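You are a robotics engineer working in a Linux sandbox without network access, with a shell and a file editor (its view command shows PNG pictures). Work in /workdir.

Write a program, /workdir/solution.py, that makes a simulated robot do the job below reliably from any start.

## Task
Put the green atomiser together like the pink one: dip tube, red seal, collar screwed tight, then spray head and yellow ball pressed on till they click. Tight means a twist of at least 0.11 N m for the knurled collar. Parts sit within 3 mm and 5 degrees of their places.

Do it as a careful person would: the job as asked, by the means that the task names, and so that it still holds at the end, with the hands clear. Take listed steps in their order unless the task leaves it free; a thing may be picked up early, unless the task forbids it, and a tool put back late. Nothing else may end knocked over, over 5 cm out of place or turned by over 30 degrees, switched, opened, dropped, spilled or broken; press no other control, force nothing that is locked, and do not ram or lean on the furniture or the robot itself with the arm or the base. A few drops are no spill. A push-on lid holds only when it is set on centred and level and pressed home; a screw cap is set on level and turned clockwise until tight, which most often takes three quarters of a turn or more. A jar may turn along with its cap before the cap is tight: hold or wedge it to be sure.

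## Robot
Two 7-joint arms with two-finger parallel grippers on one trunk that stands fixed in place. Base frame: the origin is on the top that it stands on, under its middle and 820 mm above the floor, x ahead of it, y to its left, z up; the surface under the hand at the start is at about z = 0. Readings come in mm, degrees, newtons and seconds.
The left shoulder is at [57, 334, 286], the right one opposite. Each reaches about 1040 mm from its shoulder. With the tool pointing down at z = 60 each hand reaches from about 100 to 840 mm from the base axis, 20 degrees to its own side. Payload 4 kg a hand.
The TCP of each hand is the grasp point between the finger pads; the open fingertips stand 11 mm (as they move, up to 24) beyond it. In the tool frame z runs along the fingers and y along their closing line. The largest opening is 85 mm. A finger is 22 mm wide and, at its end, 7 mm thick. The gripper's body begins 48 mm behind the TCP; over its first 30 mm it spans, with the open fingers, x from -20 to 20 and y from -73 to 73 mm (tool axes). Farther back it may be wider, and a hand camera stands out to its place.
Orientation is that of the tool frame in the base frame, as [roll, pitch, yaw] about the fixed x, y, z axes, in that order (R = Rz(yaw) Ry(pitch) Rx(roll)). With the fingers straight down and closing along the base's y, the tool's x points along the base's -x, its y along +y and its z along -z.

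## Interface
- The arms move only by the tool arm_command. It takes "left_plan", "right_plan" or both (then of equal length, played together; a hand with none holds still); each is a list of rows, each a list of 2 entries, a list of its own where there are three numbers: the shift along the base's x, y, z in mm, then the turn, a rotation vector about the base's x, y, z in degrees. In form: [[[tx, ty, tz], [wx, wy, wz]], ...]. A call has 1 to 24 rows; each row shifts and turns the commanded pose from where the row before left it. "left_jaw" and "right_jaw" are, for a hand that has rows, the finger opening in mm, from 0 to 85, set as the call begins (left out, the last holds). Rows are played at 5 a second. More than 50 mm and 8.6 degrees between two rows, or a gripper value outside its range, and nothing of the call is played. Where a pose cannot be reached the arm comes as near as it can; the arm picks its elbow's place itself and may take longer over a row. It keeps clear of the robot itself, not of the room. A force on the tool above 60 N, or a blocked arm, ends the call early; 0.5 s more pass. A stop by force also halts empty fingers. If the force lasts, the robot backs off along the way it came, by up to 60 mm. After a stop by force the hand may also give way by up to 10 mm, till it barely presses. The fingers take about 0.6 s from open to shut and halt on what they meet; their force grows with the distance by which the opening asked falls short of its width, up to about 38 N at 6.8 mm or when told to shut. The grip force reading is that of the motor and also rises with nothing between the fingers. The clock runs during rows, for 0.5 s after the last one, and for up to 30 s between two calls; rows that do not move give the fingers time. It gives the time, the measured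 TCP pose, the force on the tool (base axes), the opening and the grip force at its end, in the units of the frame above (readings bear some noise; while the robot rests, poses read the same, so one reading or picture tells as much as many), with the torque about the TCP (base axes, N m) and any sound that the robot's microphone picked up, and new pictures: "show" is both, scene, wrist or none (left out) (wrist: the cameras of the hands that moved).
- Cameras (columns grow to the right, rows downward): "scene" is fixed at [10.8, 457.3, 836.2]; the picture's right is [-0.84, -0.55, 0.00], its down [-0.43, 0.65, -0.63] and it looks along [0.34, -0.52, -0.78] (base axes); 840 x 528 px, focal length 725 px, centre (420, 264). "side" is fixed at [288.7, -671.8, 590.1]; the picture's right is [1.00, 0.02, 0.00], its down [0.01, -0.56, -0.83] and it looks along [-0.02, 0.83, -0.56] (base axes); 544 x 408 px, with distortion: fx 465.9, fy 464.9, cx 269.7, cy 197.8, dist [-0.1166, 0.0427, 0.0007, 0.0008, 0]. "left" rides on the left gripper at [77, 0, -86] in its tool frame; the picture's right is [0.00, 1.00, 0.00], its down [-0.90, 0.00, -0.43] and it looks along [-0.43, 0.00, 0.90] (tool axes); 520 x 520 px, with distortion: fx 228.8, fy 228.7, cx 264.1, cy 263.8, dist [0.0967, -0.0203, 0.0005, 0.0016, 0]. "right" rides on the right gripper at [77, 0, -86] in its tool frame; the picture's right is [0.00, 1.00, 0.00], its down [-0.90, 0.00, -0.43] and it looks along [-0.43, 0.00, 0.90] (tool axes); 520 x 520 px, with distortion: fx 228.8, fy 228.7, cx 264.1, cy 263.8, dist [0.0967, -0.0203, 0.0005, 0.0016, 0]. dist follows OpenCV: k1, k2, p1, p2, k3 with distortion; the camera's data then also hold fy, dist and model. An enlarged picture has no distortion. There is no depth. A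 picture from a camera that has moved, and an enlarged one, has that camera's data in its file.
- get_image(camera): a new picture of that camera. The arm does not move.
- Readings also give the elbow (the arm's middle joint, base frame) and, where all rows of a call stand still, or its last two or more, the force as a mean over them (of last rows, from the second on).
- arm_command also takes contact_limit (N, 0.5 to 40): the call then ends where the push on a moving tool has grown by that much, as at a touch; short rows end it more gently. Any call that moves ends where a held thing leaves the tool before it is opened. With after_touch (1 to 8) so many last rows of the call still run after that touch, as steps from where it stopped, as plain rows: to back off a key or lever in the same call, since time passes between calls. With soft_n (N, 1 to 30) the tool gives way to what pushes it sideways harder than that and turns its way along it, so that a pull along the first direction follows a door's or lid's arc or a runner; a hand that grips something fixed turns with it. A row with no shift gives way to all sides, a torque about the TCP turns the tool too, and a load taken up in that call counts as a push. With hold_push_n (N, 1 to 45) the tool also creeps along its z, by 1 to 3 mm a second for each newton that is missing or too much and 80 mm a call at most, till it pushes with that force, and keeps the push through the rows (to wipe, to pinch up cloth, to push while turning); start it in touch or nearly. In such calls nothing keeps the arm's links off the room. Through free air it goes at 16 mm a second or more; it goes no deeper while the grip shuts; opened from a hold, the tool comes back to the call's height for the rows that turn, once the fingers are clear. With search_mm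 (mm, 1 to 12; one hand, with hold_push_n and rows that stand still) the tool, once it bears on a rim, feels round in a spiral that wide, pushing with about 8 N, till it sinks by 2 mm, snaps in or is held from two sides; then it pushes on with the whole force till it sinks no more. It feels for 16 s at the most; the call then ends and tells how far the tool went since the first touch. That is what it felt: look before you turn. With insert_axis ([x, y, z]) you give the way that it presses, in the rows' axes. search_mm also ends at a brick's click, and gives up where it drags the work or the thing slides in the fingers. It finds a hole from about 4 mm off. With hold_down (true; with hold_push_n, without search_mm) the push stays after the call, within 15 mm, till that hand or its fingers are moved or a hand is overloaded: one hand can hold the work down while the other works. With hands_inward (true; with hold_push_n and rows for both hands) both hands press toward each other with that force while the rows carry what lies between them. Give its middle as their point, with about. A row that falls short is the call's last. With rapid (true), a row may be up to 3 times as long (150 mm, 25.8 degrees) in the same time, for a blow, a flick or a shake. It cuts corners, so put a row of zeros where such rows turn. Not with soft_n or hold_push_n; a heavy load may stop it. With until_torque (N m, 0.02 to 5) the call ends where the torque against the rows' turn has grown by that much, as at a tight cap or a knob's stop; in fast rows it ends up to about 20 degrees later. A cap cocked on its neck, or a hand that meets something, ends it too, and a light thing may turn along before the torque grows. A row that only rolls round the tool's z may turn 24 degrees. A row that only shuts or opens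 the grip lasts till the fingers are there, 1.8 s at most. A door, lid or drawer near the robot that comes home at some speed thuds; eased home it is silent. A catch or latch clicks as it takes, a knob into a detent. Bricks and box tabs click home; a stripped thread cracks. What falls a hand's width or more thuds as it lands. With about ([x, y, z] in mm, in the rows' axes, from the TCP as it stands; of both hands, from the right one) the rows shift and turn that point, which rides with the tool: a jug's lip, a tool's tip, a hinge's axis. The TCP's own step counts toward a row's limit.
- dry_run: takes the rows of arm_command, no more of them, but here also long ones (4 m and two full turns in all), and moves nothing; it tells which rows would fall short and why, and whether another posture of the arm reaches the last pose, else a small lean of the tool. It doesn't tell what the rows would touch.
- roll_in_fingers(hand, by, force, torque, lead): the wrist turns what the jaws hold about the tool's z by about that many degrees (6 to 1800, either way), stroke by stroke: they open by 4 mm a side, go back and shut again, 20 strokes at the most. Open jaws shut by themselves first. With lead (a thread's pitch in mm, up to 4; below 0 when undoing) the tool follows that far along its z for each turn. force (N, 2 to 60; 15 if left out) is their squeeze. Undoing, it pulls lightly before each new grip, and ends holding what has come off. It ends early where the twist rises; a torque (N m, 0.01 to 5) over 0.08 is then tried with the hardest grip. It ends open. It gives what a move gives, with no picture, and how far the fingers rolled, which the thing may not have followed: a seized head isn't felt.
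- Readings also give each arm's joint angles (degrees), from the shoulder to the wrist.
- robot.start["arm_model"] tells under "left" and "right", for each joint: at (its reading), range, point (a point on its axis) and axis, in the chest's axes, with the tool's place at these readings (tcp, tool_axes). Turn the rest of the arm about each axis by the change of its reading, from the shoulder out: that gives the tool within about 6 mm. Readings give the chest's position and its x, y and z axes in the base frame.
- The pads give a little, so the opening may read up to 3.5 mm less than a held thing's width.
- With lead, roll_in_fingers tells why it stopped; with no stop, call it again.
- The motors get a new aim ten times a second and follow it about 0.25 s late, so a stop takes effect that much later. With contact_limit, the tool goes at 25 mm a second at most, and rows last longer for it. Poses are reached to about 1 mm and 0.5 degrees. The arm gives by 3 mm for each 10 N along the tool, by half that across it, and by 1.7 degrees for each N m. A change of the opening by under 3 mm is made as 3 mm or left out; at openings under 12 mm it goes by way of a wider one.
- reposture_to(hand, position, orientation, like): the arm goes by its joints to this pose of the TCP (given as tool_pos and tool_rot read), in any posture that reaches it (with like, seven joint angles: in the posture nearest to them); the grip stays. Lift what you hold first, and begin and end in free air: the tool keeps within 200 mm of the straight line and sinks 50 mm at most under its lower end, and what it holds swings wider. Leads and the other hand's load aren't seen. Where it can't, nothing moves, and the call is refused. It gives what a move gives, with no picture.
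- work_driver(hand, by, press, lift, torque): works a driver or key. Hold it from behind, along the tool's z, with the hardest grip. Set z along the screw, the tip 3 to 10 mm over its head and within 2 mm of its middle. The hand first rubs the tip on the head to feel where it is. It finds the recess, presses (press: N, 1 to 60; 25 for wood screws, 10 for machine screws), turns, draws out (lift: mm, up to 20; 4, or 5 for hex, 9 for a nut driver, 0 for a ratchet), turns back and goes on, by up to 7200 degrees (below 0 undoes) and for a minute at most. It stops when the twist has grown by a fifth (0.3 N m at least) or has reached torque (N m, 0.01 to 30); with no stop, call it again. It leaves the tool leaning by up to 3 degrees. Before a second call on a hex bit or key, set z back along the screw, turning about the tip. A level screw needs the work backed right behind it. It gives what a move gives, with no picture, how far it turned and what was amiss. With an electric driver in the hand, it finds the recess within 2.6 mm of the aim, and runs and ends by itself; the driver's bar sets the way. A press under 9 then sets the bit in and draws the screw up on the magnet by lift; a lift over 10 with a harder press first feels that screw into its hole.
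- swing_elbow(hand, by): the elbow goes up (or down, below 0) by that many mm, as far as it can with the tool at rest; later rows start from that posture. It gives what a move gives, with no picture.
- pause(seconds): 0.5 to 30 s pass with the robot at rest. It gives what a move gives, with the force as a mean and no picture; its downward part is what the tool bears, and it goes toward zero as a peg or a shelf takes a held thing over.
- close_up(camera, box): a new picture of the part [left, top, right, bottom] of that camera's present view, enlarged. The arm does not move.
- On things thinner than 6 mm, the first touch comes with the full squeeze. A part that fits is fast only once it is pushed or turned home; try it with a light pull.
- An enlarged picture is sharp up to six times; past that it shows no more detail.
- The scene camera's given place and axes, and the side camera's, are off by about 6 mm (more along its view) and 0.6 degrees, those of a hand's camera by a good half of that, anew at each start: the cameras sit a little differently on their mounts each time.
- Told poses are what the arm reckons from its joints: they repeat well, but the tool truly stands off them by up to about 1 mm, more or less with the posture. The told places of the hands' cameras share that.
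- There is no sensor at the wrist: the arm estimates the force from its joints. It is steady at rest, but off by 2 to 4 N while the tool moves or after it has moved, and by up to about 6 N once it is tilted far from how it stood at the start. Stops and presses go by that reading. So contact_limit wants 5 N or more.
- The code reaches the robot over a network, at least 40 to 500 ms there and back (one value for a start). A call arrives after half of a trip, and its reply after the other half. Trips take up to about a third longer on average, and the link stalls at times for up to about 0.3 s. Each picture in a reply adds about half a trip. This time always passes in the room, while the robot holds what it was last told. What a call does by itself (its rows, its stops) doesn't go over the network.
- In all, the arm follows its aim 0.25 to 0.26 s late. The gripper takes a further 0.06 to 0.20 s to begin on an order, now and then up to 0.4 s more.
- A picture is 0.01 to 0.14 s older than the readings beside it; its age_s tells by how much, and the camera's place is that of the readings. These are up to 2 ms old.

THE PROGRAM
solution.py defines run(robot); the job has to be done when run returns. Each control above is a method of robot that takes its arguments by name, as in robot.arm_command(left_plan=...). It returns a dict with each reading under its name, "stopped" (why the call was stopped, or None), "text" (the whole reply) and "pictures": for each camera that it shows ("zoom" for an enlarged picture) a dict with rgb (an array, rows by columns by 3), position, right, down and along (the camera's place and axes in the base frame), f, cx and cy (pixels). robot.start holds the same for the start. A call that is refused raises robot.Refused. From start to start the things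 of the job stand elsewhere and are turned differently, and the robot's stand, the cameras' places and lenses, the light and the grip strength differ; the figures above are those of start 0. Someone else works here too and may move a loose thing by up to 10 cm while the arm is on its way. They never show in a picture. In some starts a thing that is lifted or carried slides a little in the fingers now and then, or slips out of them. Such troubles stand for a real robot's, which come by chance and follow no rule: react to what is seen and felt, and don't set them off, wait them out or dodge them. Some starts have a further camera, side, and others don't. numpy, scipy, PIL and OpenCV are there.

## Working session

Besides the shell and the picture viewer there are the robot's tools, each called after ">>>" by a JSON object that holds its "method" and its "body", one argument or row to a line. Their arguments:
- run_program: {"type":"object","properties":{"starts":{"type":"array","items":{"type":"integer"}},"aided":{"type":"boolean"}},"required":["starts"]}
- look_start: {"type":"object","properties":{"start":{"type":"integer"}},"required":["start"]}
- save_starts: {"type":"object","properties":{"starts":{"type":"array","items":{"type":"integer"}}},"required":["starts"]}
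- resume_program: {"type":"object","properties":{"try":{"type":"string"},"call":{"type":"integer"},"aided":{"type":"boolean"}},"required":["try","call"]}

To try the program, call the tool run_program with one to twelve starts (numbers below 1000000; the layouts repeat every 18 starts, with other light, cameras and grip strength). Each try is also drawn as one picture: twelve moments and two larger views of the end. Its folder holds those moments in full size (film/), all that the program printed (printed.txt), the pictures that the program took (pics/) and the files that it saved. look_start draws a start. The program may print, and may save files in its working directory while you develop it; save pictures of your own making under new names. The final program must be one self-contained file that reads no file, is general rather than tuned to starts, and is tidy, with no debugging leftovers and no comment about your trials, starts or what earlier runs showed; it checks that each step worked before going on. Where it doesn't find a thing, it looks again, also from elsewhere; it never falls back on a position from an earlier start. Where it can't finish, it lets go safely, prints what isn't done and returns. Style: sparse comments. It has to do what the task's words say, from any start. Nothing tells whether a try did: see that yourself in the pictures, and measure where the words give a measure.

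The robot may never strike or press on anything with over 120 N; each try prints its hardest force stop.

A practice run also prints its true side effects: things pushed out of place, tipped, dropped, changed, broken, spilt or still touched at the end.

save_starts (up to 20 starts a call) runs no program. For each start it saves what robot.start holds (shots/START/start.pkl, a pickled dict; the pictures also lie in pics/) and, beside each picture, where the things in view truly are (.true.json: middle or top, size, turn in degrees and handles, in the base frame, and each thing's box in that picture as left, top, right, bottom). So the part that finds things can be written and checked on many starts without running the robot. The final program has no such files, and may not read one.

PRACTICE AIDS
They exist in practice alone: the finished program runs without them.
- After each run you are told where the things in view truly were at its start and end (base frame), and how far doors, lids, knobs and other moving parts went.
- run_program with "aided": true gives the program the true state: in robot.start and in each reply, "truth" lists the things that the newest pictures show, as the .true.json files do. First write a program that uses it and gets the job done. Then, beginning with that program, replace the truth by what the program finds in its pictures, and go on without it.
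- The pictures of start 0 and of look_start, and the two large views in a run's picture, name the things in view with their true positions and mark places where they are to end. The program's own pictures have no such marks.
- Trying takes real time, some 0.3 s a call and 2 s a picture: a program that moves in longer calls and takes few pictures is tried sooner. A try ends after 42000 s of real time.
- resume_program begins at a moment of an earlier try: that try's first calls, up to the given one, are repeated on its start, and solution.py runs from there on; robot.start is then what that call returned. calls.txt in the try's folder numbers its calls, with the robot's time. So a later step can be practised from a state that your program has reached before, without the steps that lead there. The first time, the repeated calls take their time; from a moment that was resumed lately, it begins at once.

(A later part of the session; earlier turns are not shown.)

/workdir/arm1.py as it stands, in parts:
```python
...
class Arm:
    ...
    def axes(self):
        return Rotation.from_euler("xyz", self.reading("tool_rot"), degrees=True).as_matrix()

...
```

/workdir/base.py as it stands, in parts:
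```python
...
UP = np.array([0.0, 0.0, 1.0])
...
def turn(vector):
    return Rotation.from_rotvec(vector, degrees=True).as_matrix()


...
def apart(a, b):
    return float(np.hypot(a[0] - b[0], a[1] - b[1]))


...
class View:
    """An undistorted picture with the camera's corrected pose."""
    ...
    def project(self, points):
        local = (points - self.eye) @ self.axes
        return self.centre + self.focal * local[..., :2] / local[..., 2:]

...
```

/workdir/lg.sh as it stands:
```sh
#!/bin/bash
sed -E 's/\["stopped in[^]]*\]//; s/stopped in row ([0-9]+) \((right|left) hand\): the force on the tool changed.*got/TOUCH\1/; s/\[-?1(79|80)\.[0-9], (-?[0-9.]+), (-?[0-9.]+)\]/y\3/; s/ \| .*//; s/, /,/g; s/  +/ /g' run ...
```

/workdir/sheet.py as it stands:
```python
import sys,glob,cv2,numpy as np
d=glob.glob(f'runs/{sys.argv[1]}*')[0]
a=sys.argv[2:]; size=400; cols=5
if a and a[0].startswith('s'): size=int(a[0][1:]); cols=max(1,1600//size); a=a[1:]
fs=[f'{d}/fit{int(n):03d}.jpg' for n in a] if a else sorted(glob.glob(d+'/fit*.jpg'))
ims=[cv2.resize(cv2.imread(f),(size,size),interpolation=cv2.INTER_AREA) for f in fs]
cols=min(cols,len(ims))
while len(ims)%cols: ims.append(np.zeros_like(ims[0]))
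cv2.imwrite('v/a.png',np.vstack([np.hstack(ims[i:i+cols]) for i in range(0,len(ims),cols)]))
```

>>> {"method": "resume_program", "body": {
  "try": "014_start8",
  "call": 244,
  "aided": true
}}

```text
start 8: the program ran to its end; ended at 399 s after 57 calls; force stops 0; side effects: none; picture: runs/015_start8/film.png
truly, at the start (base frame, mm): dip tube middle [333.0, 169.0, 56.0], turned -89.0 degrees; neck seal middle [307.0, 243.0, 26.0], turned -89.0 degrees; knurled collar middle [222.0, 217.0, 21.0], turned -89.0 degrees; spray head middle [273.0, -137.0, 26.0], turned -89.0 degrees; squeeze ball middle [230.0, -212.0, 36.0], turned -89.0 degrees; wax warmer plug middle [630.0, 209.0, 260.0], turned -89.0 degrees; make-up lamp switch middle [635.0, -80.0, 375.0], turned to 50.0 degrees (shut 0.0, open 50.0); nail lamp button middle [524.0, -118.0, 109.0], slid to -0.0 (shut 0.0, open 3.0); toothbrush charger plug middle [638.0, -190.0, 260.0], turned -89.0 degrees; nail lamp plug middle [634.0, 10.0, 260.0], turned -89.0 degrees; roller heater lid middle [494.0, 372.0, 102.0], turned to -0.0 degrees (shut 0.0, open 95.0); wax heat dial middle [401.0, 145.0, 40.0], turned to 0.0 degrees (shut 0.0, open 140.0); finished pink atomiser middle [335.0, -206.0, 92.0], turned -89.0 degrees; green atomiser bottle middle [282.0, -52.0, 49.0], turned -89.0 degrees; wax warmer middle [489.0, 147.0, 38.0], turned -89.0 degrees; roller heater switch middle [425.0, 296.0, 28.0], turned to -0.0 degrees (shut 0.0, open 50.0)
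truly, at the end (base frame, mm): dip tube middle [282.0, -53.0, 72.0], turned -86.0 degrees; knurled collar middle [283.0, -52.0, 86.0], turned -106.0 degrees; spray head middle [278.0, -53.0, 118.0], turned -88.0 degrees; squeeze ball middle [282.0, -54.0, 147.0], turned -89.0 degrees; lavender oil bottle pump middle [376.0, -560.0, 157.0], slid to -0.0 (shut 0.0, open 14.0); green atomiser bottle middle [283.0, -52.0, 49.0], turned -89.0 degrees; atomiser work board middle [276.0, 18.0, 35.0], turned -89.0 degrees; finished pink atomiser middle [335.0, -206.0, 92.0], turned -89.0 degrees; lavender oil bottle middle [382.0, -560.0, 67.0], turned -89.0 degrees; oil diffuser lid middle [516.0, -543.0, 108.0], turned to -0.0 degrees (shut 0.0, open 100.0); nail lamp button middle [524.0, -118.0, 109.0], slid to -0.0 (shut 0.0, open 3.0); wax heat dial middle [401.0, 145.0, 40.0], turned to 0.0 degrees (shut 0.0, open 140.0); nail lamp middle [503.0, -63.0, 53.0], turned -89.0 degrees; oil diffuser plug middle [643.0, -480.0, 260.0], turned -89.0 degrees; diffuser button middle [445.0, -544.0, 21.0], slid to -0.0 (shut 0.0, open 3.0); curling wand switch middle [259.0, -378.0, 44.0], turned to -0.0 degrees (shut 0.0, open 50.0)
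truly, parts that move: make-up lamp switch turns from 0 (shut) to 50 (open) degrees: 50 at the start, 50 to 50 on the way, 50 at the end; nail lamp button slides from 0 (shut) to 3 (open) mm: -0 at the start, -0 to -0 on the way, -0 at the end; roller heater lid turns from 0 (shut) to 95 (open) degrees: -0 at the start, -0 to -0 on the way, -0 at the end; wax heat dial turns from 0 (shut) to 140 (open) degrees: 0 at the start, 0 to 0 on the way, 0 at the end; roller heater switch turns from 0 (shut) to 50 (open) degrees: -0 at the start, -0 to -0 on the way, -0 at the end; lavender oil bottle pump slides from 0 (shut) to 14 (open) mm: -0 at the start, -0 to -0 on the way, -0 at the end; oil diffuser lid turns from 0 (shut) to 100 (open) degrees: -0 at the start, -0 to -0 on the way, -0 at the end; diffuser button slides from 0 (shut) to 3 (open) mm: -0 at the start, -0 to -0 on the way, -0 at the end
e ball [283, -54, 147] y-89 t1; bottle [283, -52, 49] y-89 t0
382.8 l   [282.3, -53.5, 165.3] [-179.9, 0.1, 179.9] F [-2.5, 1.7, 12.2] Tz -0.26 gap 31.3 38.4  
384.1 l  {'left_jaw': 46.0} [282.3, -53.4, 165.3] [-179.9, 0.2, 179.9] F [-2.4, 1.5, 2.2] Tz -0.22 gap 45.6 0.0  
385.2 l   [281.7, -52.6, 200.8] [-179.8, 0.2, 179.9] F [-1.7, -0.7, 1.4] Tz -0.33 gap 45.6 0.2  
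   TRUTH p tube [282, -53, 72] y-86 t0; collar [283, -52, 86] y-106 t0; y head [278, -53, 118] y-88 t0; e ball [283, -53, 147] y-89 t0; bottle [283, -52, 49] y-89 t0
386.1 l   [297.7, -52.4, 200.5] [-179.9, 0.1, 179.9] F [-3.0, 0.7, 4.2] Tz -0.2 gap 45.6 0.0  
386.8 l   [297.2, -52.6, 189.3] [180.0, 0.1, -180.0] F [-0.8, -2.1, 2.4] Tz -0.21 gap 45.6 0.1  
   fit v6 BALL [280.15 -53.1  126.72] tool [17.16 -0.5  62.55] lean [-0.17 -0.29] sup 0.43
   fit v6 BALL [281.34 -53.43 123.5 ] tool [15.97 -0.83 65.77] lean [-0. -0.] sup 0.22
388.1 l  {'left_jaw': 0.0} [297.4, -52.9, 218.7] [-180.0, -0.3, 179.9] F [-3.3, -0.7, -0.1] Tz -0.37 gap 0.0 28.9  
388.8 l   [282.5, -52.2, 205.3] [179.9, -0.2, 179.9] F [-1.7, 0.0, 2.0] Tz -0.22 gap 0.0 29.8  
390.5 l  {'contact_limit': 6} [282.6, -52.4, 195.1] [-180.0, -0.3, 179.9] F [-1.0, -0.1, 3.2] Tz -0.03 gap 0.0 28.8 stopped in row 5 (left hand):  
391.3 l   [282.6, -52.5, 195.1] [-180.0, -0.3, 179.9] F [-1.1, 0.1, 5.0] Tz -0.03 gap 0.0 28.5  
392.1 l   [282.9, -53.1, 195.2] [-179.9, -0.2, 179.9] F [-2.1, 0.2, 8.6] Tz 0.02 gap 0.0 28.3  
392.8 l   [282.6, -53.4, 195.1] [-179.9, -0.1, 179.9] F [-1.1, 0.6, 10.7] Tz -0.08 gap 0.0 28.9  
393.6 l   [282.6, -53.6, 195.1] [-179.7, -0.1, 179.9] F [-1.5, 0.6, 14.4] Tz -0.09 gap 0.0 28.8  
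394.3 l   [282.6, -54.1, 194.9] [-179.7, 0.0, 179.9] F [-1.0, 0.4, 15.8] Tz -0.14 gap 0.0 29.0  
395.1 l   [282.8, -54.6, 194.5] [-179.6, 0.0, 179.9] F [-1.6, 1.2, 17.1] Tz -0.19 gap 0.0 28.8  
395.9 l   [283.1, -55.0, 194.5] [-179.5, 0.1, 179.9] F [-0.9, 0.5, 21.7] Tz -0.2 gap 0.0 29.1  
396.6 l   [283.1, -55.7, 194.6] [-179.4, 0.2, 179.9] F [-0.6, 0.9, 24.5] Tz -0.2 gap 0.0 28.9  
397.4 l   [283.1, -56.5, 194.3] [-179.4, 0.2, 179.9] F [-1.3, 0.7, 28.2] Tz -0.23 gap 0.0 28.9  
398.1 l   [282.9, -56.6, 194.3] [-179.3, 0.3, 179.9] F [-0.8, 0.2, 30.1] Tz -0.22 gap 0.0 28.8  
399.1 l   [282.6, -52.3, 220.5] [-179.9, -0.2, 179.9] F [-2.8, -0.3, 2.8] Tz -0.35 gap 0.0 28.8  
   TRUTH p tube [282, -53, 72] y-86 t0; collar [283, -52, 86] y-106 t0; y head [278, -53, 118] y-88 t1; e ball [282, -54, 147] y-89 t1; bottle [283, -52, 49] y-89 t0
```

```bash
cd /workdir && ./lg.sh 015 | cut -c1-190 | grep -v '^right_\|^left_\|^chest\|^truth'; python3 sheet.py 015 s400; ls runs/015*/pics | tail -4
```

```text
356.2 l [245.3,-212.5,77.8] y179.9 F [-1.8,-0.8,2.6] Tz -0.23 gap 32.0 0.1 
 fit v1 BALL [ 229.36 -212.23 13.65] tool [15.94 0.46 64.15] lean [-0.45 1.03] sup 0.37
 fit v1 BALL [ 229.9 -211.9 12. ] tool [15.4 0.8 65.79] lean [-0. 0.] sup 0.30
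357.7 l {'left_jaw': 46.0} [230.1,-211.7,89.1] y179.9 F [-3.6,-0.6,1.2] Tz -0.35 gap 45.9 0.0 
359.6 l {'contact_limit': 10} [230.0,-211.9,54.3] y179.9 F [-1.0,-0.3,3.3] Tz -0.42 gap 45.9 0.0 
361.3 l {'left_jaw': 0.0} [230.0,-211.7,54.5] y179.9 F [-1.3,0.6,2.7] Tz -0.44 gap 29.9 39.1 
362.3 l [230.0,-211.7,54.5] y179.9 F [-1.3,0.4,2.6] Tz -0.43 gap 29.9 38.6 
off [ 0.1 -0.05 42.5 ]
 fit v2 BALL [ 229.61 -211.19 13.47] tool [ 0.39 0.65 41.02] lean [-1.02 -0.57] sup 0.56
363.2 l [228.9,-211.6,74.3] y179.9 F [-0.3,-1.9,1.2] Tz -0.41 gap 29.9 38.8 
 fit v3 BALL [ 228.65 -211.6 32.72] tool [ 0.25 0.07 41.58] lean [-0.01 -0.3 ] sup 0.55
365.5 l [230.1,-212.0,199.6] y179.9 F [-2.0,-2.7,1.9] Tz -0.22 gap 29.9 38.8 
367.1 l [282.4,-52.3,200.1] y179.9 F [-4.0,-1.3,1.6] Tz -0.27 gap 30.9 39.0 
368.6 l [281.9,-52.0,181.7] y179.9 F [-0.7,-1.9,2.2] Tz -0.29 gap 31.3 38.9 
 fit v4 BALL [281.49 -51.16 140.16] tool [ 0.34 0.77 41.54] lean [ 0.33 -1.44] sup 0.55
369.8 l [282.7,-53.2,182.6] y179.9 F [-2.4,-0.2,3.2] Tz -0.22 gap 31.3 38.4 
370.7 l [282.6,-53.2,182.7] y179.9 F [-1.8,-1.2,2.5] Tz -0.39 gap 31.3 38.9 
371.7 l [282.1,-52.4,182.4] y179.9 F [-0.5,-1.3,1.4] Tz -0.36 gap 31.3 38.2 
373.3 l {'contact_limit': 6} [282.0,-52.5,167.8] y179.9 F [-0.7,-0.2,2.7] Tz -0.1 gap 31.3 38.7 
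bottom [281.9 -52.55 125.3 ]
374.1 l [281.9,-52.4,167.1] y179.9 F [-0.6,-0.3,2.9] Tz -0.18 gap 31.3 39.0 
374.9 l [281.9,-52.6,167.0] y179.9 F [-0.9,0.5,6.6] Tz -0.16 gap 31.3 38.6 
375.6 l [282.0,-52.8,166.9] y179.9 F [-1.1,1.0,8.8] Tz -0.16 gap 31.3 38.4 
376.4 l [282.0,-53.3,166.7] y179.9 F [-1.3,1.4,10.7] Tz -0.17 gap 31.3 38.6 
377.1 l [282.3,-53.5,166.6] y179.9 F [-2.0,1.4,14.7] Tz -0.17 gap 31.3 38.9 
377.9 l [282.2,-53.5,166.6] y179.9 F [-1.4,1.4,16.7] Tz -0.16 gap 31.3 39.4 
378.6 l [282.1,-53.7,166.5] y179.9 F [-1.8,2.0,20.3] Tz -0.17 gap 31.3 38.7 
379.4 l [282.1,-53.8,166.5] y179.9 F [-1.9,2.4,22.5] Tz -0.17 gap 31.3 39.1 
380.1 l [282.4,-54.0,166.6] y179.9 F [-2.4,3.6,26.6] Tz -0.17 gap 31.3 38.9 
380.9 l [282.4,-54.1,166.4] y179.9 F [-2.6,4.1,28.5] Tz -0.18 gap 31.3 38.9 
381.7 l [282.2,-53.8,165.3] y179.9 F [-4.7,5.9,29.9] Tz -0.24 gap 31.3 38.7 ['heard: snap']
 fit v5 BALL [281.73 -53.14 123.94] tool [ 0.62 0.66 41.36] lean [ 0.66 -1.43] sup 0.52
 TRUTH p tube [282,-53,72] y-86 t0; collar [283,-53,86] y-106 t0; y head [279,-53,118] y-88 t1; e ball [283,-54,147] y-89 t1; bottle [283,-52,49] y-89 t0
382.8 l [282.3,-53.5,165.3] y179.9 F [-2.5,1.7,12.2] Tz -0.26 gap 31.3 38.4 
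384.1 l {'left_jaw': 46.0} [282.3,-53.4,165.3] y179.9 F [-2.4,1.5,2.2] Tz -0.22 gap 45.6 0.0 
385.2 l [281.7,-52.6,200.8] y179.9 F [-1.7,-0.7,1.4] Tz -0.33 gap 45.6 0.2 
 TRUTH p tube [282,-53,72] y-86 t0; collar [283,-52,86] y-106 t0; y head [278,-53,118] y-88 t0; e ball [283,-53,147] y-89 t0; bottle [283,-52,49] y-89 t0
386.1 l [297.7,-52.4,200.5] y179.9 F [-3.0,0.7,4.2] Tz -0.2 gap 45.6 0.0 
386.8 l [297.2,-52.6,189.3] y-180.0 F [-0.8,-2.1,2.4] Tz -0.21 gap 45.6 0.1 
 fit v6 BALL [280.15 -53.1 126.72] tool [17.16 -0.5 62.55] lean [-0.17 -0.29] sup 0.43
 fit v6 BALL [281.34 -53.43 123.5 ] tool [15.97 -0.83 65.77] lean [-0. -0.] sup 0.22
388.1 l {'left_jaw': 0.0} [297.4,-52.9,218.7] y179.9 F [-3.3,-0.7,-0.1] Tz -0.37 gap 0.0 28.9 
388.8 l [282.5,-52.2,205.3] y179.9 F [-1.7,0.0,2.0] Tz -0.22 gap 0.0 29.8 
390.5 l {'contact_limit': 6} [282.6,-52.4,195.1] y179.9 F [-1.0,-0.1,3.2] Tz -0.03 gap 0.0 28.8 stopped in row 5 (left hand): 
391.3 l [282.6,-52.5,195.1] y179.9 F [-1.1,0.1,5.0] Tz -0.03 gap 0.0 28.5 
392.1 l [282.9,-53.1,195.2] y179.9 F [-2.1,0.2,8.6] Tz 0.02 gap 0.0 28.3 
392.8 l [282.6,-53.4,195.1] y179.9 F [-1.1,0.6,10.7] Tz -0.08 gap 0.0 28.9 
393.6 l [282.6,-53.6,195.1] y179.9 F [-1.5,0.6,14.4] Tz -0.09 gap 0.0 28.8 
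394.3 l [282.6,-54.1,194.9] y179.9 F [-1.0,0.4,15.8] Tz -0.14 gap 0.0 29.0 
395.1 l [282.8,-54.6,194.5] y179.9 F [-1.6,1.2,17.1] Tz -0.19 gap 0.0 28.8 
395.9 l [283.1,-55.0,194.5] y179.9 F [-0.9,0.5,21.7] Tz -0.2 gap 0.0 29.1 
396.6 l [283.1,-55.7,194.6] y179.9 F [-0.6,0.9,24.5] Tz -0.2 gap 0.0 28.9 
397.4 l [283.1,-56.5,194.3] y179.9 F [-1.3,0.7,28.2] Tz -0.23 gap 0.0 28.9 
398.1 l [282.9,-56.6,194.3] y179.9 F [-0.8,0.2,30.1] Tz -0.22 gap 0.0 28.8 
399.1 l [282.6,-52.3,220.5] y179.9 F [-2.8,-0.3,2.8] Tz -0.35 gap 0.0 28.8 
 TRUTH p tube [282,-53,72] y-86 t0; collar [283,-52,86] y-106 t0; y head [278,-53,118] y-88 t1; e ball [282,-54,147] y-89 t1; bottle [283,-52,49] y-89 t0
342_left.json
342_left.png
343_zoom.json
343_zoom.png
```

View /workdir/v/a.png

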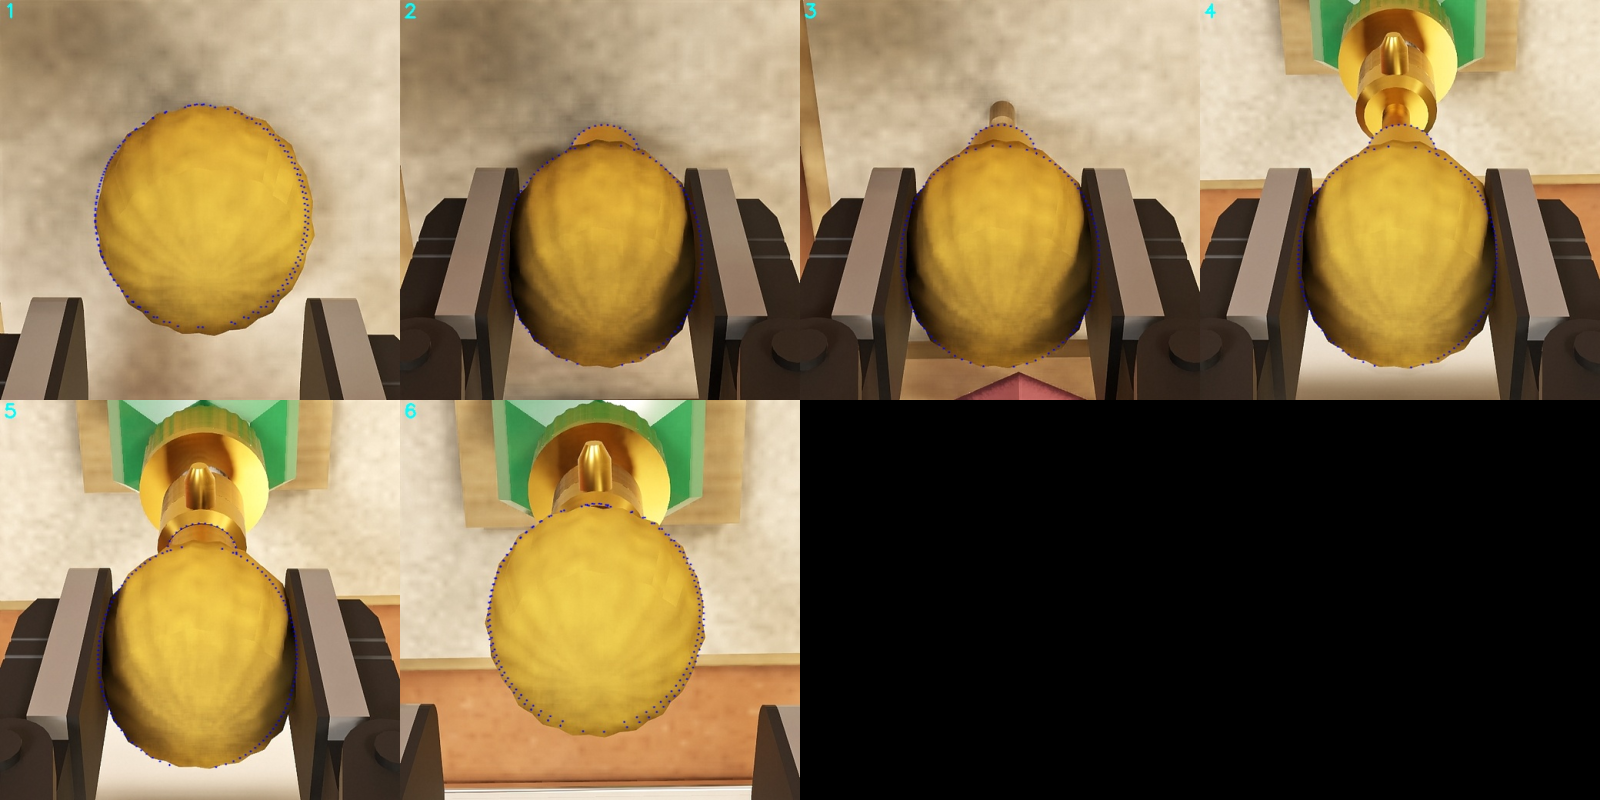

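```bash
cd /workdir && ./lg.sh 005 | grep "fit v" | cut -c1-130 | sed -n 1,40p; ls runs/005*/ | tr '\n' ' '; cat lib0.py | head -40
```

```text
 fit v1 NECK [281.92 -48.93 84.4 ] tool [-18.82 2.73 113.37] lean [-0. 0.] sup 0.99
 fit v2 NECK [282.14 -48.26 84.24] tool [22.92 2.91 27.94] lean [ 0. -0.] sup 0.85
 fit v3 NECK [286.84 -50.51 84.27] tool [23.54 3.66 28.33] lean [ 0. -0.] sup 0.90
 fit v4 NECK [285.57 -55.38 83.97] tool [25.39 4.44 27.29] lean [-0. -0.] sup 0.89
 fit v5 NECK [286.1 -50.14 84.45] tool [-9.27 3.34 94.72] lean [ 0. -0.] sup 0.94
 fit v6 TUBE [333.92 168.71 69.76] tool [16.58 -0.83 54.86] lean [-0.42 -0.27] sup 0.70
 fit v6 TUBE [333.82 168.64 69.98] tool [16.7 -0.84 54.64] lean [-0. -0.] sup 0.67
 fit v7 TUBE [335.1 168.97 68. ] tool [-0.96 0.2 30.7 ] lean [0.84 0.11] sup 0.47
 fit v8 TUBE [335.3 170.34 129.23] tool [-1.92 0.51 31.67] lean [ 0.02 -0.34] sup 0.34
 fit v9 TUBE [286.89 -49.09 144.45] tool [-4.69 0.68 34.16] lean [ 0.22 -1.05] sup 0.41
 fit v10 NECK [283.1 -52.15 85.99] tool [ 0.22 -0.39 92.61] lean [-0. -0.] sup 0.89
 fit v11 TUBE [280.55 -53.41 80.75] tool [ 3.66 0.5 33.75] lean [0.49 0.43] sup 0.47
 fit v12 TUBE [283.62 -52.7 85.95] tool [16.86 -1.18 52.61] lean [-0.01 -0.01] sup 0.74
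 fit v12 TUBE [283.61 -52.71 85.98] tool [16.87 -1.18 52.58] lean [-0. -0.] sup 0.74
 fit v13 SEAL [307.67 243.21 23.91] tool [17.46 -0.88 42.59] lean [-0.04 -0.04] sup 0.99
 fit v13 SEAL [307.65 243.19 23.98] tool [17.49 -0.88 42.53] lean [0. 0.] sup 0.99
 fit v14 SEAL [307.39 243.71 24.24] tool [-0.2 -0.09 23.46] lean [ 1.32 -2.35] sup 0.82
 fit v15 SEAL [307.26 243.91 44. ] tool [-0.45 -0. 23.5 ] lean [ 1.16 -2.48] sup 0.85
 fit v16 SEAL [282.73 -52.3 117.89] tool [-0.44 0.19 23.51] lean [ 1.12 -2.59] sup 0.84
 fit v17 SEAL [283.23 -52.16 101.7 ] tool [-0.51 -0.06 23.2 ] lean [ 1.38 -2.12] sup 0.79
 fit v18 SEAL [279.1 -55.14 87.51] tool [21.94 -0.44 41.85] lean [-0.46 0.13] sup 0.52
 fit v18 SEAL [278.93 -55.22 87.98] tool [22.13 -0.42 41.38] lean [-0. -0.] sup 0.51
 fit v19 COLLAR [223.51 217.21 11.26] tool [15.61 -2.08 47.51] lean [-0.07 -0.2 ] sup 0.90
 fit v19 COLLAR [223.32 217.05 11.66] tool [15.85 -2.13 47.12] lean [0.01 0. ] sup 0.86
 fit v20 COLLAR [223.67 217.57 11.18] tool [ 0.57 0.2 27.42] lean [-0.15 -0.29] sup 0.88
 fit v21 COLLAR [223.41 216.63 36.37] tool [ 0.84 -0.16 27.43] lean [-0.18 -0.25] sup 0.86
 fit v22 COLLAR [283.54 -51.78 118.23] tool [ 0.76 -0.05 27.37] lean [-0.14 -0.46] sup 0.87
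 fit v23 COLLAR [283.23 -52.9 91.24] tool [ 1.01 0. 27.26] lean [ 0.04 -0.37] sup 0.88
calls.txt film film.png fit001.jpg fit002.jpg fit003.jpg fit004.jpg fit005.jpg fit006.jpg fit007.jpg fit008.jpg fit009.jpg fit010.jpg fit011.jpg fit012.jpg fit013.jpg fit014.jpg fit015.jpg fit016.jpg fit017.jpg fit018.jpg fit019.jpg fit020.jpg fit021.jpg fit022.jpg fit023.jpg pics printed.txt solution.py view001.pkl view002.pkl view003.pkl view004.pkl view005.pkl view006.pkl view007.pkl view008.pkl view009.pkl view010.pkl view011.pkl view012.pkl view013.pkl view014.pkl view015.pkl view016.pkl view017.pkl view018.pkl view019.pkl view020.pkl view021.pkl view022.pkl view023.pkl import numpy as np, cv2, pickle
from scipy.spatial.transform import Rotation as Rot

def rot(r): return Rot.from_euler('xyz', r, degrees=True).as_matrix()
DOWN = np.diag([-1.,1.,-1.])
def Rz(a): return Rot.from_euler('z', a, degrees=True).as_matrix()
def Ry(a): return Rot.from_euler('y', a, degrees=True).as_matrix()
def Rx(a): return Rot.from_euler('x', a, degrees=True).as_matrix()
def truth(o):
    t=o['truth']; t=t['things'] if isinstance(t,dict) else t
    return {x['name']:x for x in t}
class B:
    def __init__(s, robot):
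        s.r=robot; s.last=robot.start; s.mount={}
        for h in ('left','right'):
            pic=robot.start.get('pictures',{}).get(h)
            if pic is None: pic=robot.get_image(camera=h)['pictures'][h]
            p,R=s.pose(h)
            s.mount[h]=(R.T@(pic['position']-p),R.T@np.array([pic['right'],pic['down'],pic['along']]).T,pic)
    def pose(s,h): return np.array(s.last[h+'_tool_pos'],float),rot(s.last[h+'_tool_rot'])
    def cmd(s,h,rows,jaw=None,**kw):
        a={h+'_plan':[[list(map(float,a)),list(map(float,b))] for a,b in rows]}
        if jaw is not None: a[h+'_jaw']=jaw
        s.last=s.r.arm_command(**a,**kw)
        return s.show(h,s.last)
    def go(s,h,p,R=None,step=40,jaw=None,**kw):
        p0,R0=s.pose(h)
        p=np.array(p,float); R=R0 if R is None else R
        d=p-p0; w=Rot.from_matrix(R@R0.T).as_rotvec(degrees=True)
        n=int(max(1,np.ceil(np.linalg.norm(d)/step),np.ceil(np.linalg.norm(w)/8)))
        rows=[[d/n,w/n]]*n
        while rows:
            o=s.cmd(h,rows[:24],jaw,**kw); rows=rows[24:]
        print('     err',np.round(s.pose(h)[0]-p,1))
        return o
    def show(s,h,o):
        extra=[l for l in o['text'].split('\n') if not l.startswith(('left_','right_','t:','chest','truth'))]
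        print(o['t'],h[0],o[h+'_tool_pos'],o[h+'_tool_rot'],'F',o[h+'_force'],'T',o[h+'_ft_torque'],'gap',o[h+'_finger_gap'],o[h+'_grip_force'],'J',np.round(o[h+'_joint angles']).astype(int).tolist(),o['stopped'],extra)
        return o
    def cam(s,h):
```

```bash
cd /workdir && python3 sheet.py 005 s400 6 7 8 9 11 12 16 18
```

```text
(no output)
```

View /workdir/v/a.png

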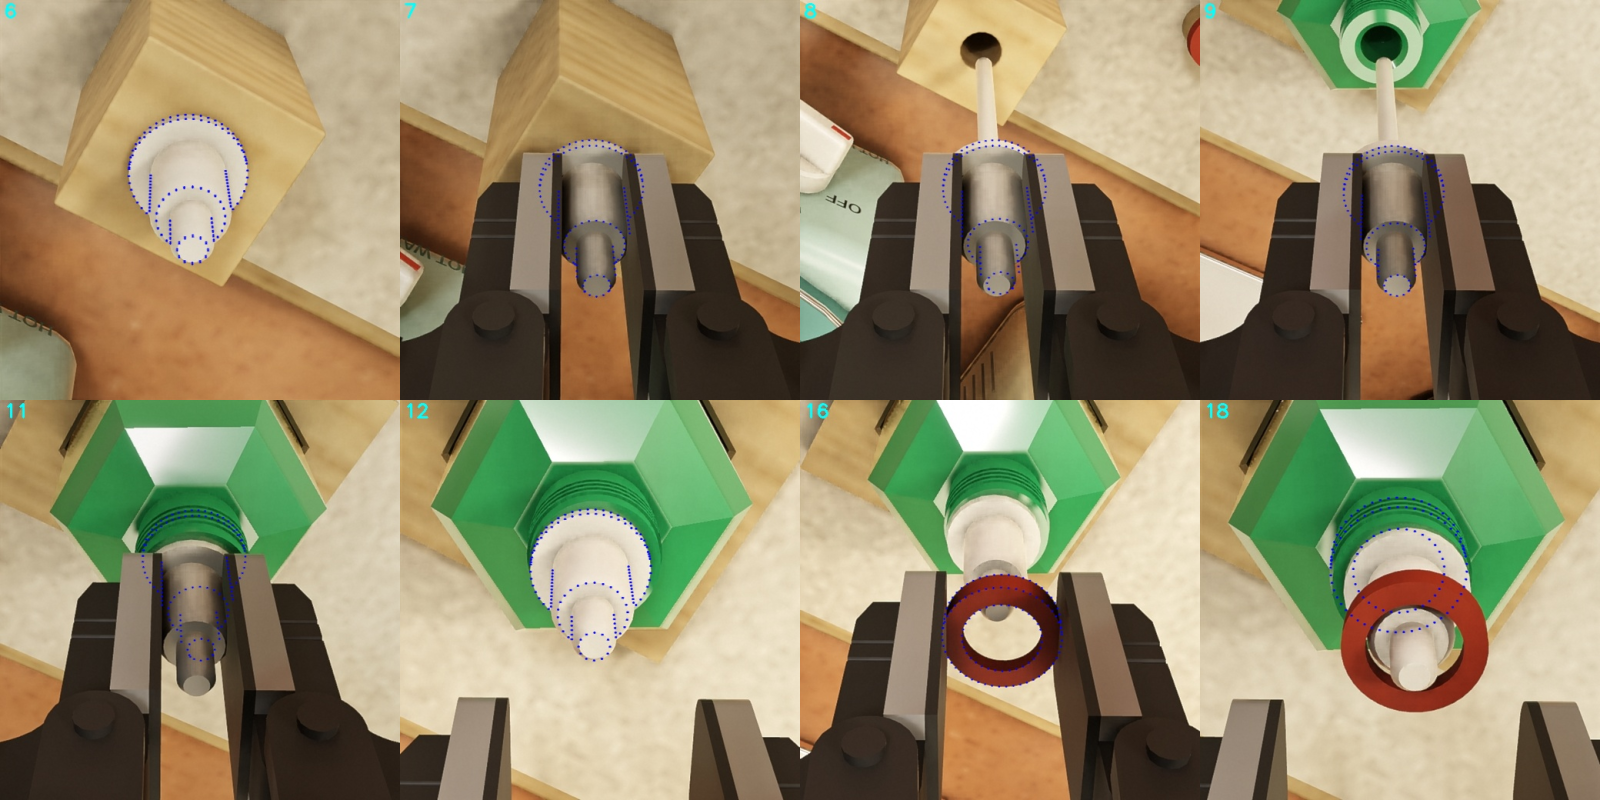

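>>> {"method": "save_starts", "body": {
  "starts": [18,19,20,21,22,23,24,25,26,27,28,29,30,31,32,33,34,35,36,37]
}}

```text
shots/18: start.pkl, pics/000_scene.true.json, pics/000_right.true.json, pics/000_left.true.json, pics/000_side.true.json
shots/19: start.pkl, pics/000_scene.true.json, pics/000_right.true.json, pics/000_left.true.json, pics/000_side.true.json
shots/20: start.pkl, pics/000_scene.true.json, pics/000_right.true.json, pics/000_left.true.json, pics/000_side.true.json
shots/21: start.pkl, pics/000_scene.true.json, pics/000_right.true.json, pics/000_left.true.json, pics/000_side.true.json
shots/22: start.pkl, pics/000_scene.true.json, pics/000_right.true.json, pics/000_left.true.json, pics/000_side.true.json
shots/23: start.pkl, pics/000_scene.true.json, pics/000_right.true.json, pics/000_left.true.json, pics/000_side.true.json
shots/24: start.pkl, pics/000_scene.true.json, pics/000_right.true.json, pics/000_left.true.json, pics/000_side.true.json
shots/25: start.pkl, pics/000_scene.true.json, pics/000_right.true.json, pics/000_left.true.json, pics/000_side.true.json
shots/26: start.pkl, pics/000_scene.true.json, pics/000_right.true.json, pics/000_left.true.json, pics/000_side.true.json
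shots/27: start.pkl, pics/000_scene.true.json, pics/000_right.true.json, pics/000_left.true.json, pics/000_side.true.json
shots/28: start.pkl, pics/000_scene.true.json, pics/000_right.true.json, pics/000_left.true.json, pics/000_side.true.json
shots/29: start.pkl, pics/000_scene.true.json, pics/000_right.true.json, pics/000_left.true.json, pics/000_side.true.json
shots/30: start.pkl, pics/000_scene.true.json, pics/000_right.true.json, pics/000_left.true.json, pics/000_side.true.json
shots/31: start.pkl, pics/000_scene.true.json, pics/000_right.true.json, pics/000_left.true.json, pics/000_side.true.json
shots/32: start.pkl, pics/000_scene.true.json, pics/000_right.true.json, pics/000_left.true.json, pics/000_side.true.json
shots/33: start.pkl, pics/000_scene.true.json, pics/000_right.true.json, pics/000_left.true.json, pics/000_side.true.json
shots/34: start.pkl, pics/000_scene.true.json, pics/000_right.true.json, pics/000_left.true.json, pics/000_side.true.json
shots/35: start.pkl, pics/000_scene.true.json, pics/000_right.true.json, pics/000_left.true.json, pics/000_side.true.json
shots/36: start.pkl, pics/000_scene.true.json, pics/000_right.true.json, pics/000_left.true.json, pics/000_side.true.json
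shots/37: start.pkl, pics/000_scene.true.json, pics/000_right.true.json, pics/000_left.true.json, pics/000_side.true.json
```

```bash
cd /workdir && cat > data.py <<'E'
import pickle, json, glob, numpy as np, cv2
N={'tube':'dip tube','seal':'neck seal','collar':'knurled collar','head':'spray head','ball':'squeeze ball','bottle':'green atomiser bottle','pink':'finished pink atomiser'}
def load(s):
    st=pickle.load(open(f'shots/{s}/start.pkl','rb')); T={}
    for f in glob.glob(f'shots/{s}/pics/*.true.json'):
        for t in json.load(open(f))['things']: T[t['name']]=t
    return st,T
def undist(p):
    K=np.array([[p['f'],0,p['cx']-.5],[0,p.get('fy',p['f']),p['cy']-.5],[0,0,1]]); K2=K.copy(); K2[1,1]=p['f']
    q=dict(p); q['rgb']=cv2.undistort(p['rgb'],K,np.array(p['dist']),None,K2); return q
E
cat > t9.py <<'E'
from data import *; from base import *
np.set_printoptions(precision=2,suppress=True,linewidth=170)
out={}
for s in range(38):
    st,T=load(s)
    P={k:np.array(T[n]['centre']) for k,n in N.items() if n in T}
    yaw=T[N['bottle']]['yaw']+90; Rb=turn(UP*yaw)
    if s<20 or s>35: print(s,yaw,P['bottle'][:2],{k:((p-P['bottle'])@Rb)[:2].round().tolist() for k,p in P.items() if k in('head','seal','collar','ball','tube')}, st['left_tool_pos'], st['right_tool_pos'])
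    for c in ('left','right'):
        js={t['name']:t for t in json.load(open(f'shots/{s}/pics/000_{c}.true.json'))['things']}
        im=st['pictures'][c]['rgb'].astype(float)
        v=View(undist(st['pictures'][c]),np.zeros(3),np.eye(3),np.zeros(6))
        def col(p,r=2):
            u=v.project(p).round().astype(int)
            if (u>10).all() and u[0]<510 and u[1]<290: return v.rgb[u[1]-r:u[1]+r+1,u[0]-r:u[0]+r+1].reshape(-1,3).mean(0)
        b=col(np.r_[P['bottle'][:2],12]+Rb@[-30,140,0],5)
        if b is None: continue
        def add(k,c):
            if c is not None: l=np.log(c+4)-np.log(b+4); out.setdefault(k,[]).append([l[0]-l[1],l[1]-l[2],l[1]])
        l=np.log(b+4); out.setdefault('board',[]).append([l[0]-l[1],l[1]-l[2],b[1]])
        add('table',col(np.r_[P['bottle'][:2],0]+Rb@[115,-200,0]))
        for k,n in N.items():
            if n in js and 'box' in js[n] and k!='pink':
                x0,y0,x1,y1=js[n]['box']; px=im[max(y0,0):y1,max(x0,0):x1].reshape(-1,3)
                if len(px)<20: continue
                sat=1-px.min(1)/(px.max(1)+1)
                add(k,np.median(px[sat>np.percentile(sat,60 if k!='seal' else 75)],0))
for k,v in out.items():
    v=np.array(v); print(k,len(v),'min',v.min(0),'med',np.median(v,0),'max',v.max(0))
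E
python3 t9.py | cut -c1-220
```

```text
Traceback (most recent call last):
  File "/workdir/t9.py", line 7, in <module>
    yaw=T[N['bottle']]['yaw']+90; Rb=turn(UP*yaw)
        ~^^^^^^^^^^^^^
KeyError: 'green atomiser bottle'
```

```bash
cd /workdir && cat >> data.py <<'E'
REL={'bottle':(0,0,49),'tube':(55,220,56),'seal':(30,295,26),'collar':(-55,270,21),'head':(-10,-85,26),'ball':(-55,-160,36),'pink':(50,-155,92)}
def places(T):
    ks=[k for k,n in N.items() if n in T]
    A=np.array([REL[k][:2] for k in ks],float); B=np.array([T[N[k]]['centre'][:2] for k in ks])
    a=(A-A.mean(0))@[1,1j]; b=(B-B.mean(0))@[1,1j]; r=np.sum(b*a.conj()); r/=abs(r)
    o=B.mean(0)@[1,1j]-r*(A.mean(0)@[1,1j])
    P={k:np.array([(o+r*complex(*v[:2])).real,(o+r*complex(*v[:2])).imag,v[2]]) for k,v in REL.items()}
    return P,np.degrees(np.angle(r)),max(np.hypot(*(P[k][:2]-T[N[k]]['centre'][:2])) for k in ks)
E
sed -i "s/^    P={k:np.array(T\[n\].*/    P,yaw,res=places(T)/; s/^    yaw=T\[N\['bottle'\]\]\['yaw'\]+90; /    /; s/^    if s<20 or s>35: print.*/    if s<20 or res>3: print(s,round(yaw),round(res,1),P['bottle'][:2].round(),P['seal'][:2].round(),P['ball'][:2].round(), st['left_tool_pos'], st['right_tool_pos'])/" t9.py && python3 t9.py | cut -c1-220
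```

```text
0 -8 1.7 [301. -85.] [370. 203.] [ 225. -237.] [473.2, 267.6, 288.0] [427.7, -169.5, 303.3]
1 6 1.4 [318.  -3.] [316. 293.] [ 281. -168.] [417.5, 348.0, 297.4] [372.9, -50.2, 372.6]
2 13 1.4 [305.  15.] [269. 309.] [ 286. -153.] [484.8, 443.4, 346.0] [376.1, 10.2, 334.4]
3 6 1.3 [321. -35.] [318. 261.] [ 284. -200.] [476.7, 260.7, 288.2] [365.8, -88.4, 346.6]
4 7 1.2 [298. -31.] [291. 266.] [ 263. -196.] [329.1, 182.0, 377.2] [451.6, -85.2, 319.1]
5 -2 1.1 [233. -39.] [275. 254.] [ 171. -197.] [445.1, 312.0, 299.6] [364.5, -90.4, 333.0]
6 3 1.1 [292. -26.] [307. 270.] [ 246. -189.] [415.9, 349.7, 351.9] [375.1, -30.8, 321.2]
7 -12 1.0 [ 290. -102.] [381. 180.] [ 202. -247.] [434.5, 150.3, 305.0] [350.4, -136.2, 375.0]
8 1 0.9 [282. -52.] [307. 244.] [ 230. -213.] [410.3, 207.5, 358.7] [364.2, -96.5, 367.7]
9 12 1.0 [315.  12.] [283. 307.] [ 294. -156.] [400.9, 367.1, 328.2] [374.5, -26.5, 317.5]
10 -5 1.2 [302. -70.] [356. 222.] [ 235. -225.] [479.0, 256.2, 287.9] [442.6, -121.3, 307.8]
11 5 1.2 [273. -23.] [277. 274.] [ 232. -187.] [472.4, 412.8, 278.9] [374.6, -36.4, 297.8]
12 -6 1.7 [ 308. -104.] [370. 186.] [ 236. -257.] [415.9, 196.0, 375.7] [479.3, -256.1, 310.3]
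13 6 1.4 [302. -13.] [300. 283.] [ 265. -178.] [452.3, 301.8, 280.7] [374.4, -37.2, 286.8]
14 -1 1.8 [308. -66.] [343. 229.] [ 250. -225.] [426.8, 170.5, 373.8] [445.8, -111.5, 283.9]
15 -10 1.4 [ 289. -124.] [369. 161.] [ 207. -272.] [451.6, 86.0, 297.7] [391.7, -241.1, 368.3]
16 4 1.6 [297. -26.] [306. 270.] [ 254. -190.] [458.0, 294.0, 319.0] [374.7, -31.9, 319.2]
17 -6 1.3 [298. -86.] [357. 204.] [ 227. -240.] [424.2, 176.1, 343.7] [425.9, -173.4, 370.7]
18 -8 1.7 [301. -85.] [370. 203.] [ 225. -236.] [432.4, 156.3, 288.8] [425.7, -172.9, 289.9]
19 6 1.5 [319.  -3.] [316. 293.] [ 282. -168.] [446.1, 310.7, 334.4] [371.8, -59.0, 320.6]
board 74 min [-0.03  0.06 10.29] med [  0.04   0.12 210.82] max [  0.12   0.2  253.21]
tube 68 min [ 0.04  0.08 -0.29] med [ 0.06  0.16 -0.13] max [0.12 0.3  2.6 ]
seal 61 min [ 0.44  0.32 -1.72] med [ 0.73  0.44 -1.2 ] max [1.  0.8 1.6]
collar 56 min [ 0.07  0.1  -1.03] med [ 0.31  1.   -0.64] max [ 0.42  1.3  -0.08]
table 43 min [ 0.34 -0.05 -1.1 ] med [ 0.43  0.43 -0.73] max [ 0.52  0.53 -0.5 ]
head 49 min [ 0.19  0.67 -1.05] med [ 0.31  0.91 -0.63] max [ 0.43  1.1  -0.38]
ball 39 min [ 0.17  0.52 -1.13] med [ 0.23  1.02 -0.41] max [ 0.36  1.22 -0.23]
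bottle 33 min [-0.87  0.45 -1.05] med [-0.65  0.53 -0.56] max [-0.37  0.74 -0.34]
```

```bash
cd /workdir && cat > det.py <<'E'

def colours(rgb):
    logs = np.log(rgb.astype(np.float32) + 4)
    warm, gold = logs[..., 0] - logs[..., 1], logs[..., 1] - logs[..., 2]
    lit = rgb.max(-1) > 35
    return {"green": lit & (warm < -0.2) & (gold > 0.2),
            "red": lit & (warm > 0.62) & (warm > gold) & (gold > 0.2),
            "yellow": lit & (warm > 0.05) & (gold > warm + 0.38),
            "white": lit & (np.abs(warm) < 0.22) & (np.abs(gold) < 0.34),
            "wood": lit & (warm > 0.05) & (warm < 0.38) & (gold > 0.34) & (gold < 0.85)}


def ring_mean(mask, inner, outer):
    ticks = np.arange(-int(outer), int(outer) + 1)
    radius = np.hypot(*np.meshgrid(ticks, ticks))
    kernel = ((radius >= inner) & (radius <= outer)).astype(np.float32)
    return cv2.filter2D(mask.astype(np.float32), -1, kernel / kernel.sum(), borderType=cv2.BORDER_CONSTANT)


def candidates(view, colour, z, inner, outer, count=4):
    xs, ys = np.meshgrid(np.arange(80.0, 520), np.arange(-420.0, 450))
    points = np.dstack([xs, ys, np.full_like(xs, z)])
    ahead = (points - view.eye) @ view.axes[:, 2] > 20
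    pixels = np.where(ahead[..., None], view.project(points), -1).astype(np.float32)
    masks = colours(cv2.remap(view.rgb, pixels, None, cv2.INTER_LINEAR))
    score = ring_mean(masks[colour], inner, outer)
    if colour == "white":
        score *= ring_mean(masks["wood"], outer + 3, outer + 9)
    else:
        score -= 1.5 * ring_mean(masks[colour], 1.3 * outer + 2, 1.3 * outer + 12)
    found = []
    while len(found) < count and score.max() > 0.15:
        best = np.unravel_index(score.argmax(), score.shape)
        found.append((points[best], score.max()))
        score[np.hypot(xs - xs[best], ys - ys[best]) < 25] = 0
    return found
E
cat > t10.py <<'E'
from data import *; from base import *
import time
exec(open('det.py').read())
np.set_printoptions(precision=2,suppress=True,linewidth=170)
S={'bottle':('green',55,0,28),'tube':('white',74,0,8),'seal':('red',27,6,10),'collar':('yellow',25,7,15),'head':('yellow',26,0,9),'ball':('yellow',40,0,16)}
out={k:[] for k in S}
for s in range(38):
    st,T=load(s); P,yaw,res=places(T)
    for c in ('left','right'):
        v=View(undist(st['pictures'][c]),np.zeros(3),np.eye(3),np.zeros(6))
        for k,a in S.items():
            u=v.project(P[k])
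            if not((u>35).all() and u[0]<485 and u[1]<285): continue
            cs=candidates(v,*a,count=6)
            d=[apart(p,P[k]) for p,_ in cs]
            r=[i for i,x in enumerate(d) if x<22]
            out[k].append((r[0]+1 if r else 0, round(d[r[0]]) if r else -1, round(float(cs[r[0]][1]),2) if r else 0,f'{s}{c[0]}'))
for k,v in out.items():
    print(k,len(v),'ranks',np.bincount([x[0] for x in v]),'maxd',sorted(x[1] for x in v)[-4:],'score',sorted(x[2] for x in v)[:6],np.median([x[2] for x in v]),[x for x in v if x[0]!=1][:8])
E
time python3 t10.py
```

```text
bottle 53 ranks [ 0 53] maxd [8, 9, 11, 14] score [0.78, 0.79, 0.8, 0.8, 0.8, 0.81] 0.86 []
tube 68 ranks [ 8 43  2  6  4  3  2] maxd [15, 15, 17, 22] score [0, 0, 0, 0, 0, 0] 0.61 [(4, 15, 0.44, '0l'), (3, 9, 0.44, '2l'), (3, 8, 0.45, '3l'), (0, -1, 0, '4r'), (3, 15, 0.45, '5l'), (6, 10, 0.44, '5r'), (0, -1, 0, '8l'), (0, -1, 0, '8r')]
seal 53 ranks [ 6 35  6  3  2  0  1] maxd [9, 9, 9, 10] score [0, 0, 0, 0, 0, 0] 0.46 [(2, 8, 0.5, '0l'), (6, 4, 0.28, '4l'), (4, 3, 0.21, '6l'), (3, 4, 0.41, '7l'), (3, 7, 0.5, '7r'), (0, -1, 0, '12l'), (2, 1, 0.76, '15l'), (2, 5, 0.4, '17l')]
collar 39 ranks [ 0 24 15] maxd [9, 9, 10, 11] score [0.77, 0.85, 0.88, 0.89, 0.9, 0.91] 0.95 [(2, 10, 0.9, '1r'), (2, 6, 0.95, '2r'), (2, 4, 0.95, '3r'), (2, 7, 0.95, '6r'), (2, 6, 0.92, '7r'), (2, 3, 0.95, '8r'), (2, 3, 0.92, '9r'), (2, 2, 0.96, '16r')]
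head 44 ranks [ 0 37  6  1] maxd [9, 10, 10, 10] score [0.64, 0.68, 0.74, 0.75, 0.75, 0.76] 0.855 [(3, 8, 0.64, '1r'), (2, 5, 0.85, '5r'), (2, 2, 0.95, '11r'), (2, 5, 0.77, '13r'), (2, 6, 0.78, '15r'), (2, 2, 0.68, '19r'), (2, 6, 0.74, '24r')]
ball 33 ranks [ 0 33] maxd [8, 8, 9, 10] score [0.9, 0.95, 0.98, 0.99, 0.99, 0.99] 1.0 []
real	0m23.836s
user	0m22.789s
sys	0m1.649s
```

```bash
cd /workdir && cat > t11.py <<'E'
from data import *; from base import *
exec(open('det.py').read())
ims=[]
for s,c in ((4,'right'),(8,'left'),(12,'left'),(5,'right')):
    st,T=load(s)
    rgb=st['pictures'][c]['rgb'][:300]
    m=colours(rgb); o=np.zeros_like(rgb)
    for k,col in dict(white=(255,255,255),wood=(140,100,60),green=(0,255,0),yellow=(255,255,0),red=(255,0,0)).items(): o[m[k]]=col
    ims.append(np.hstack([rgb,o]))
cv2.imwrite('v/a.png',cv2.resize(np.vstack(ims)[...,::-1],None,fx=1.25,fy=1.25))
E
python3 t11.py
```

```text
(no output)
```

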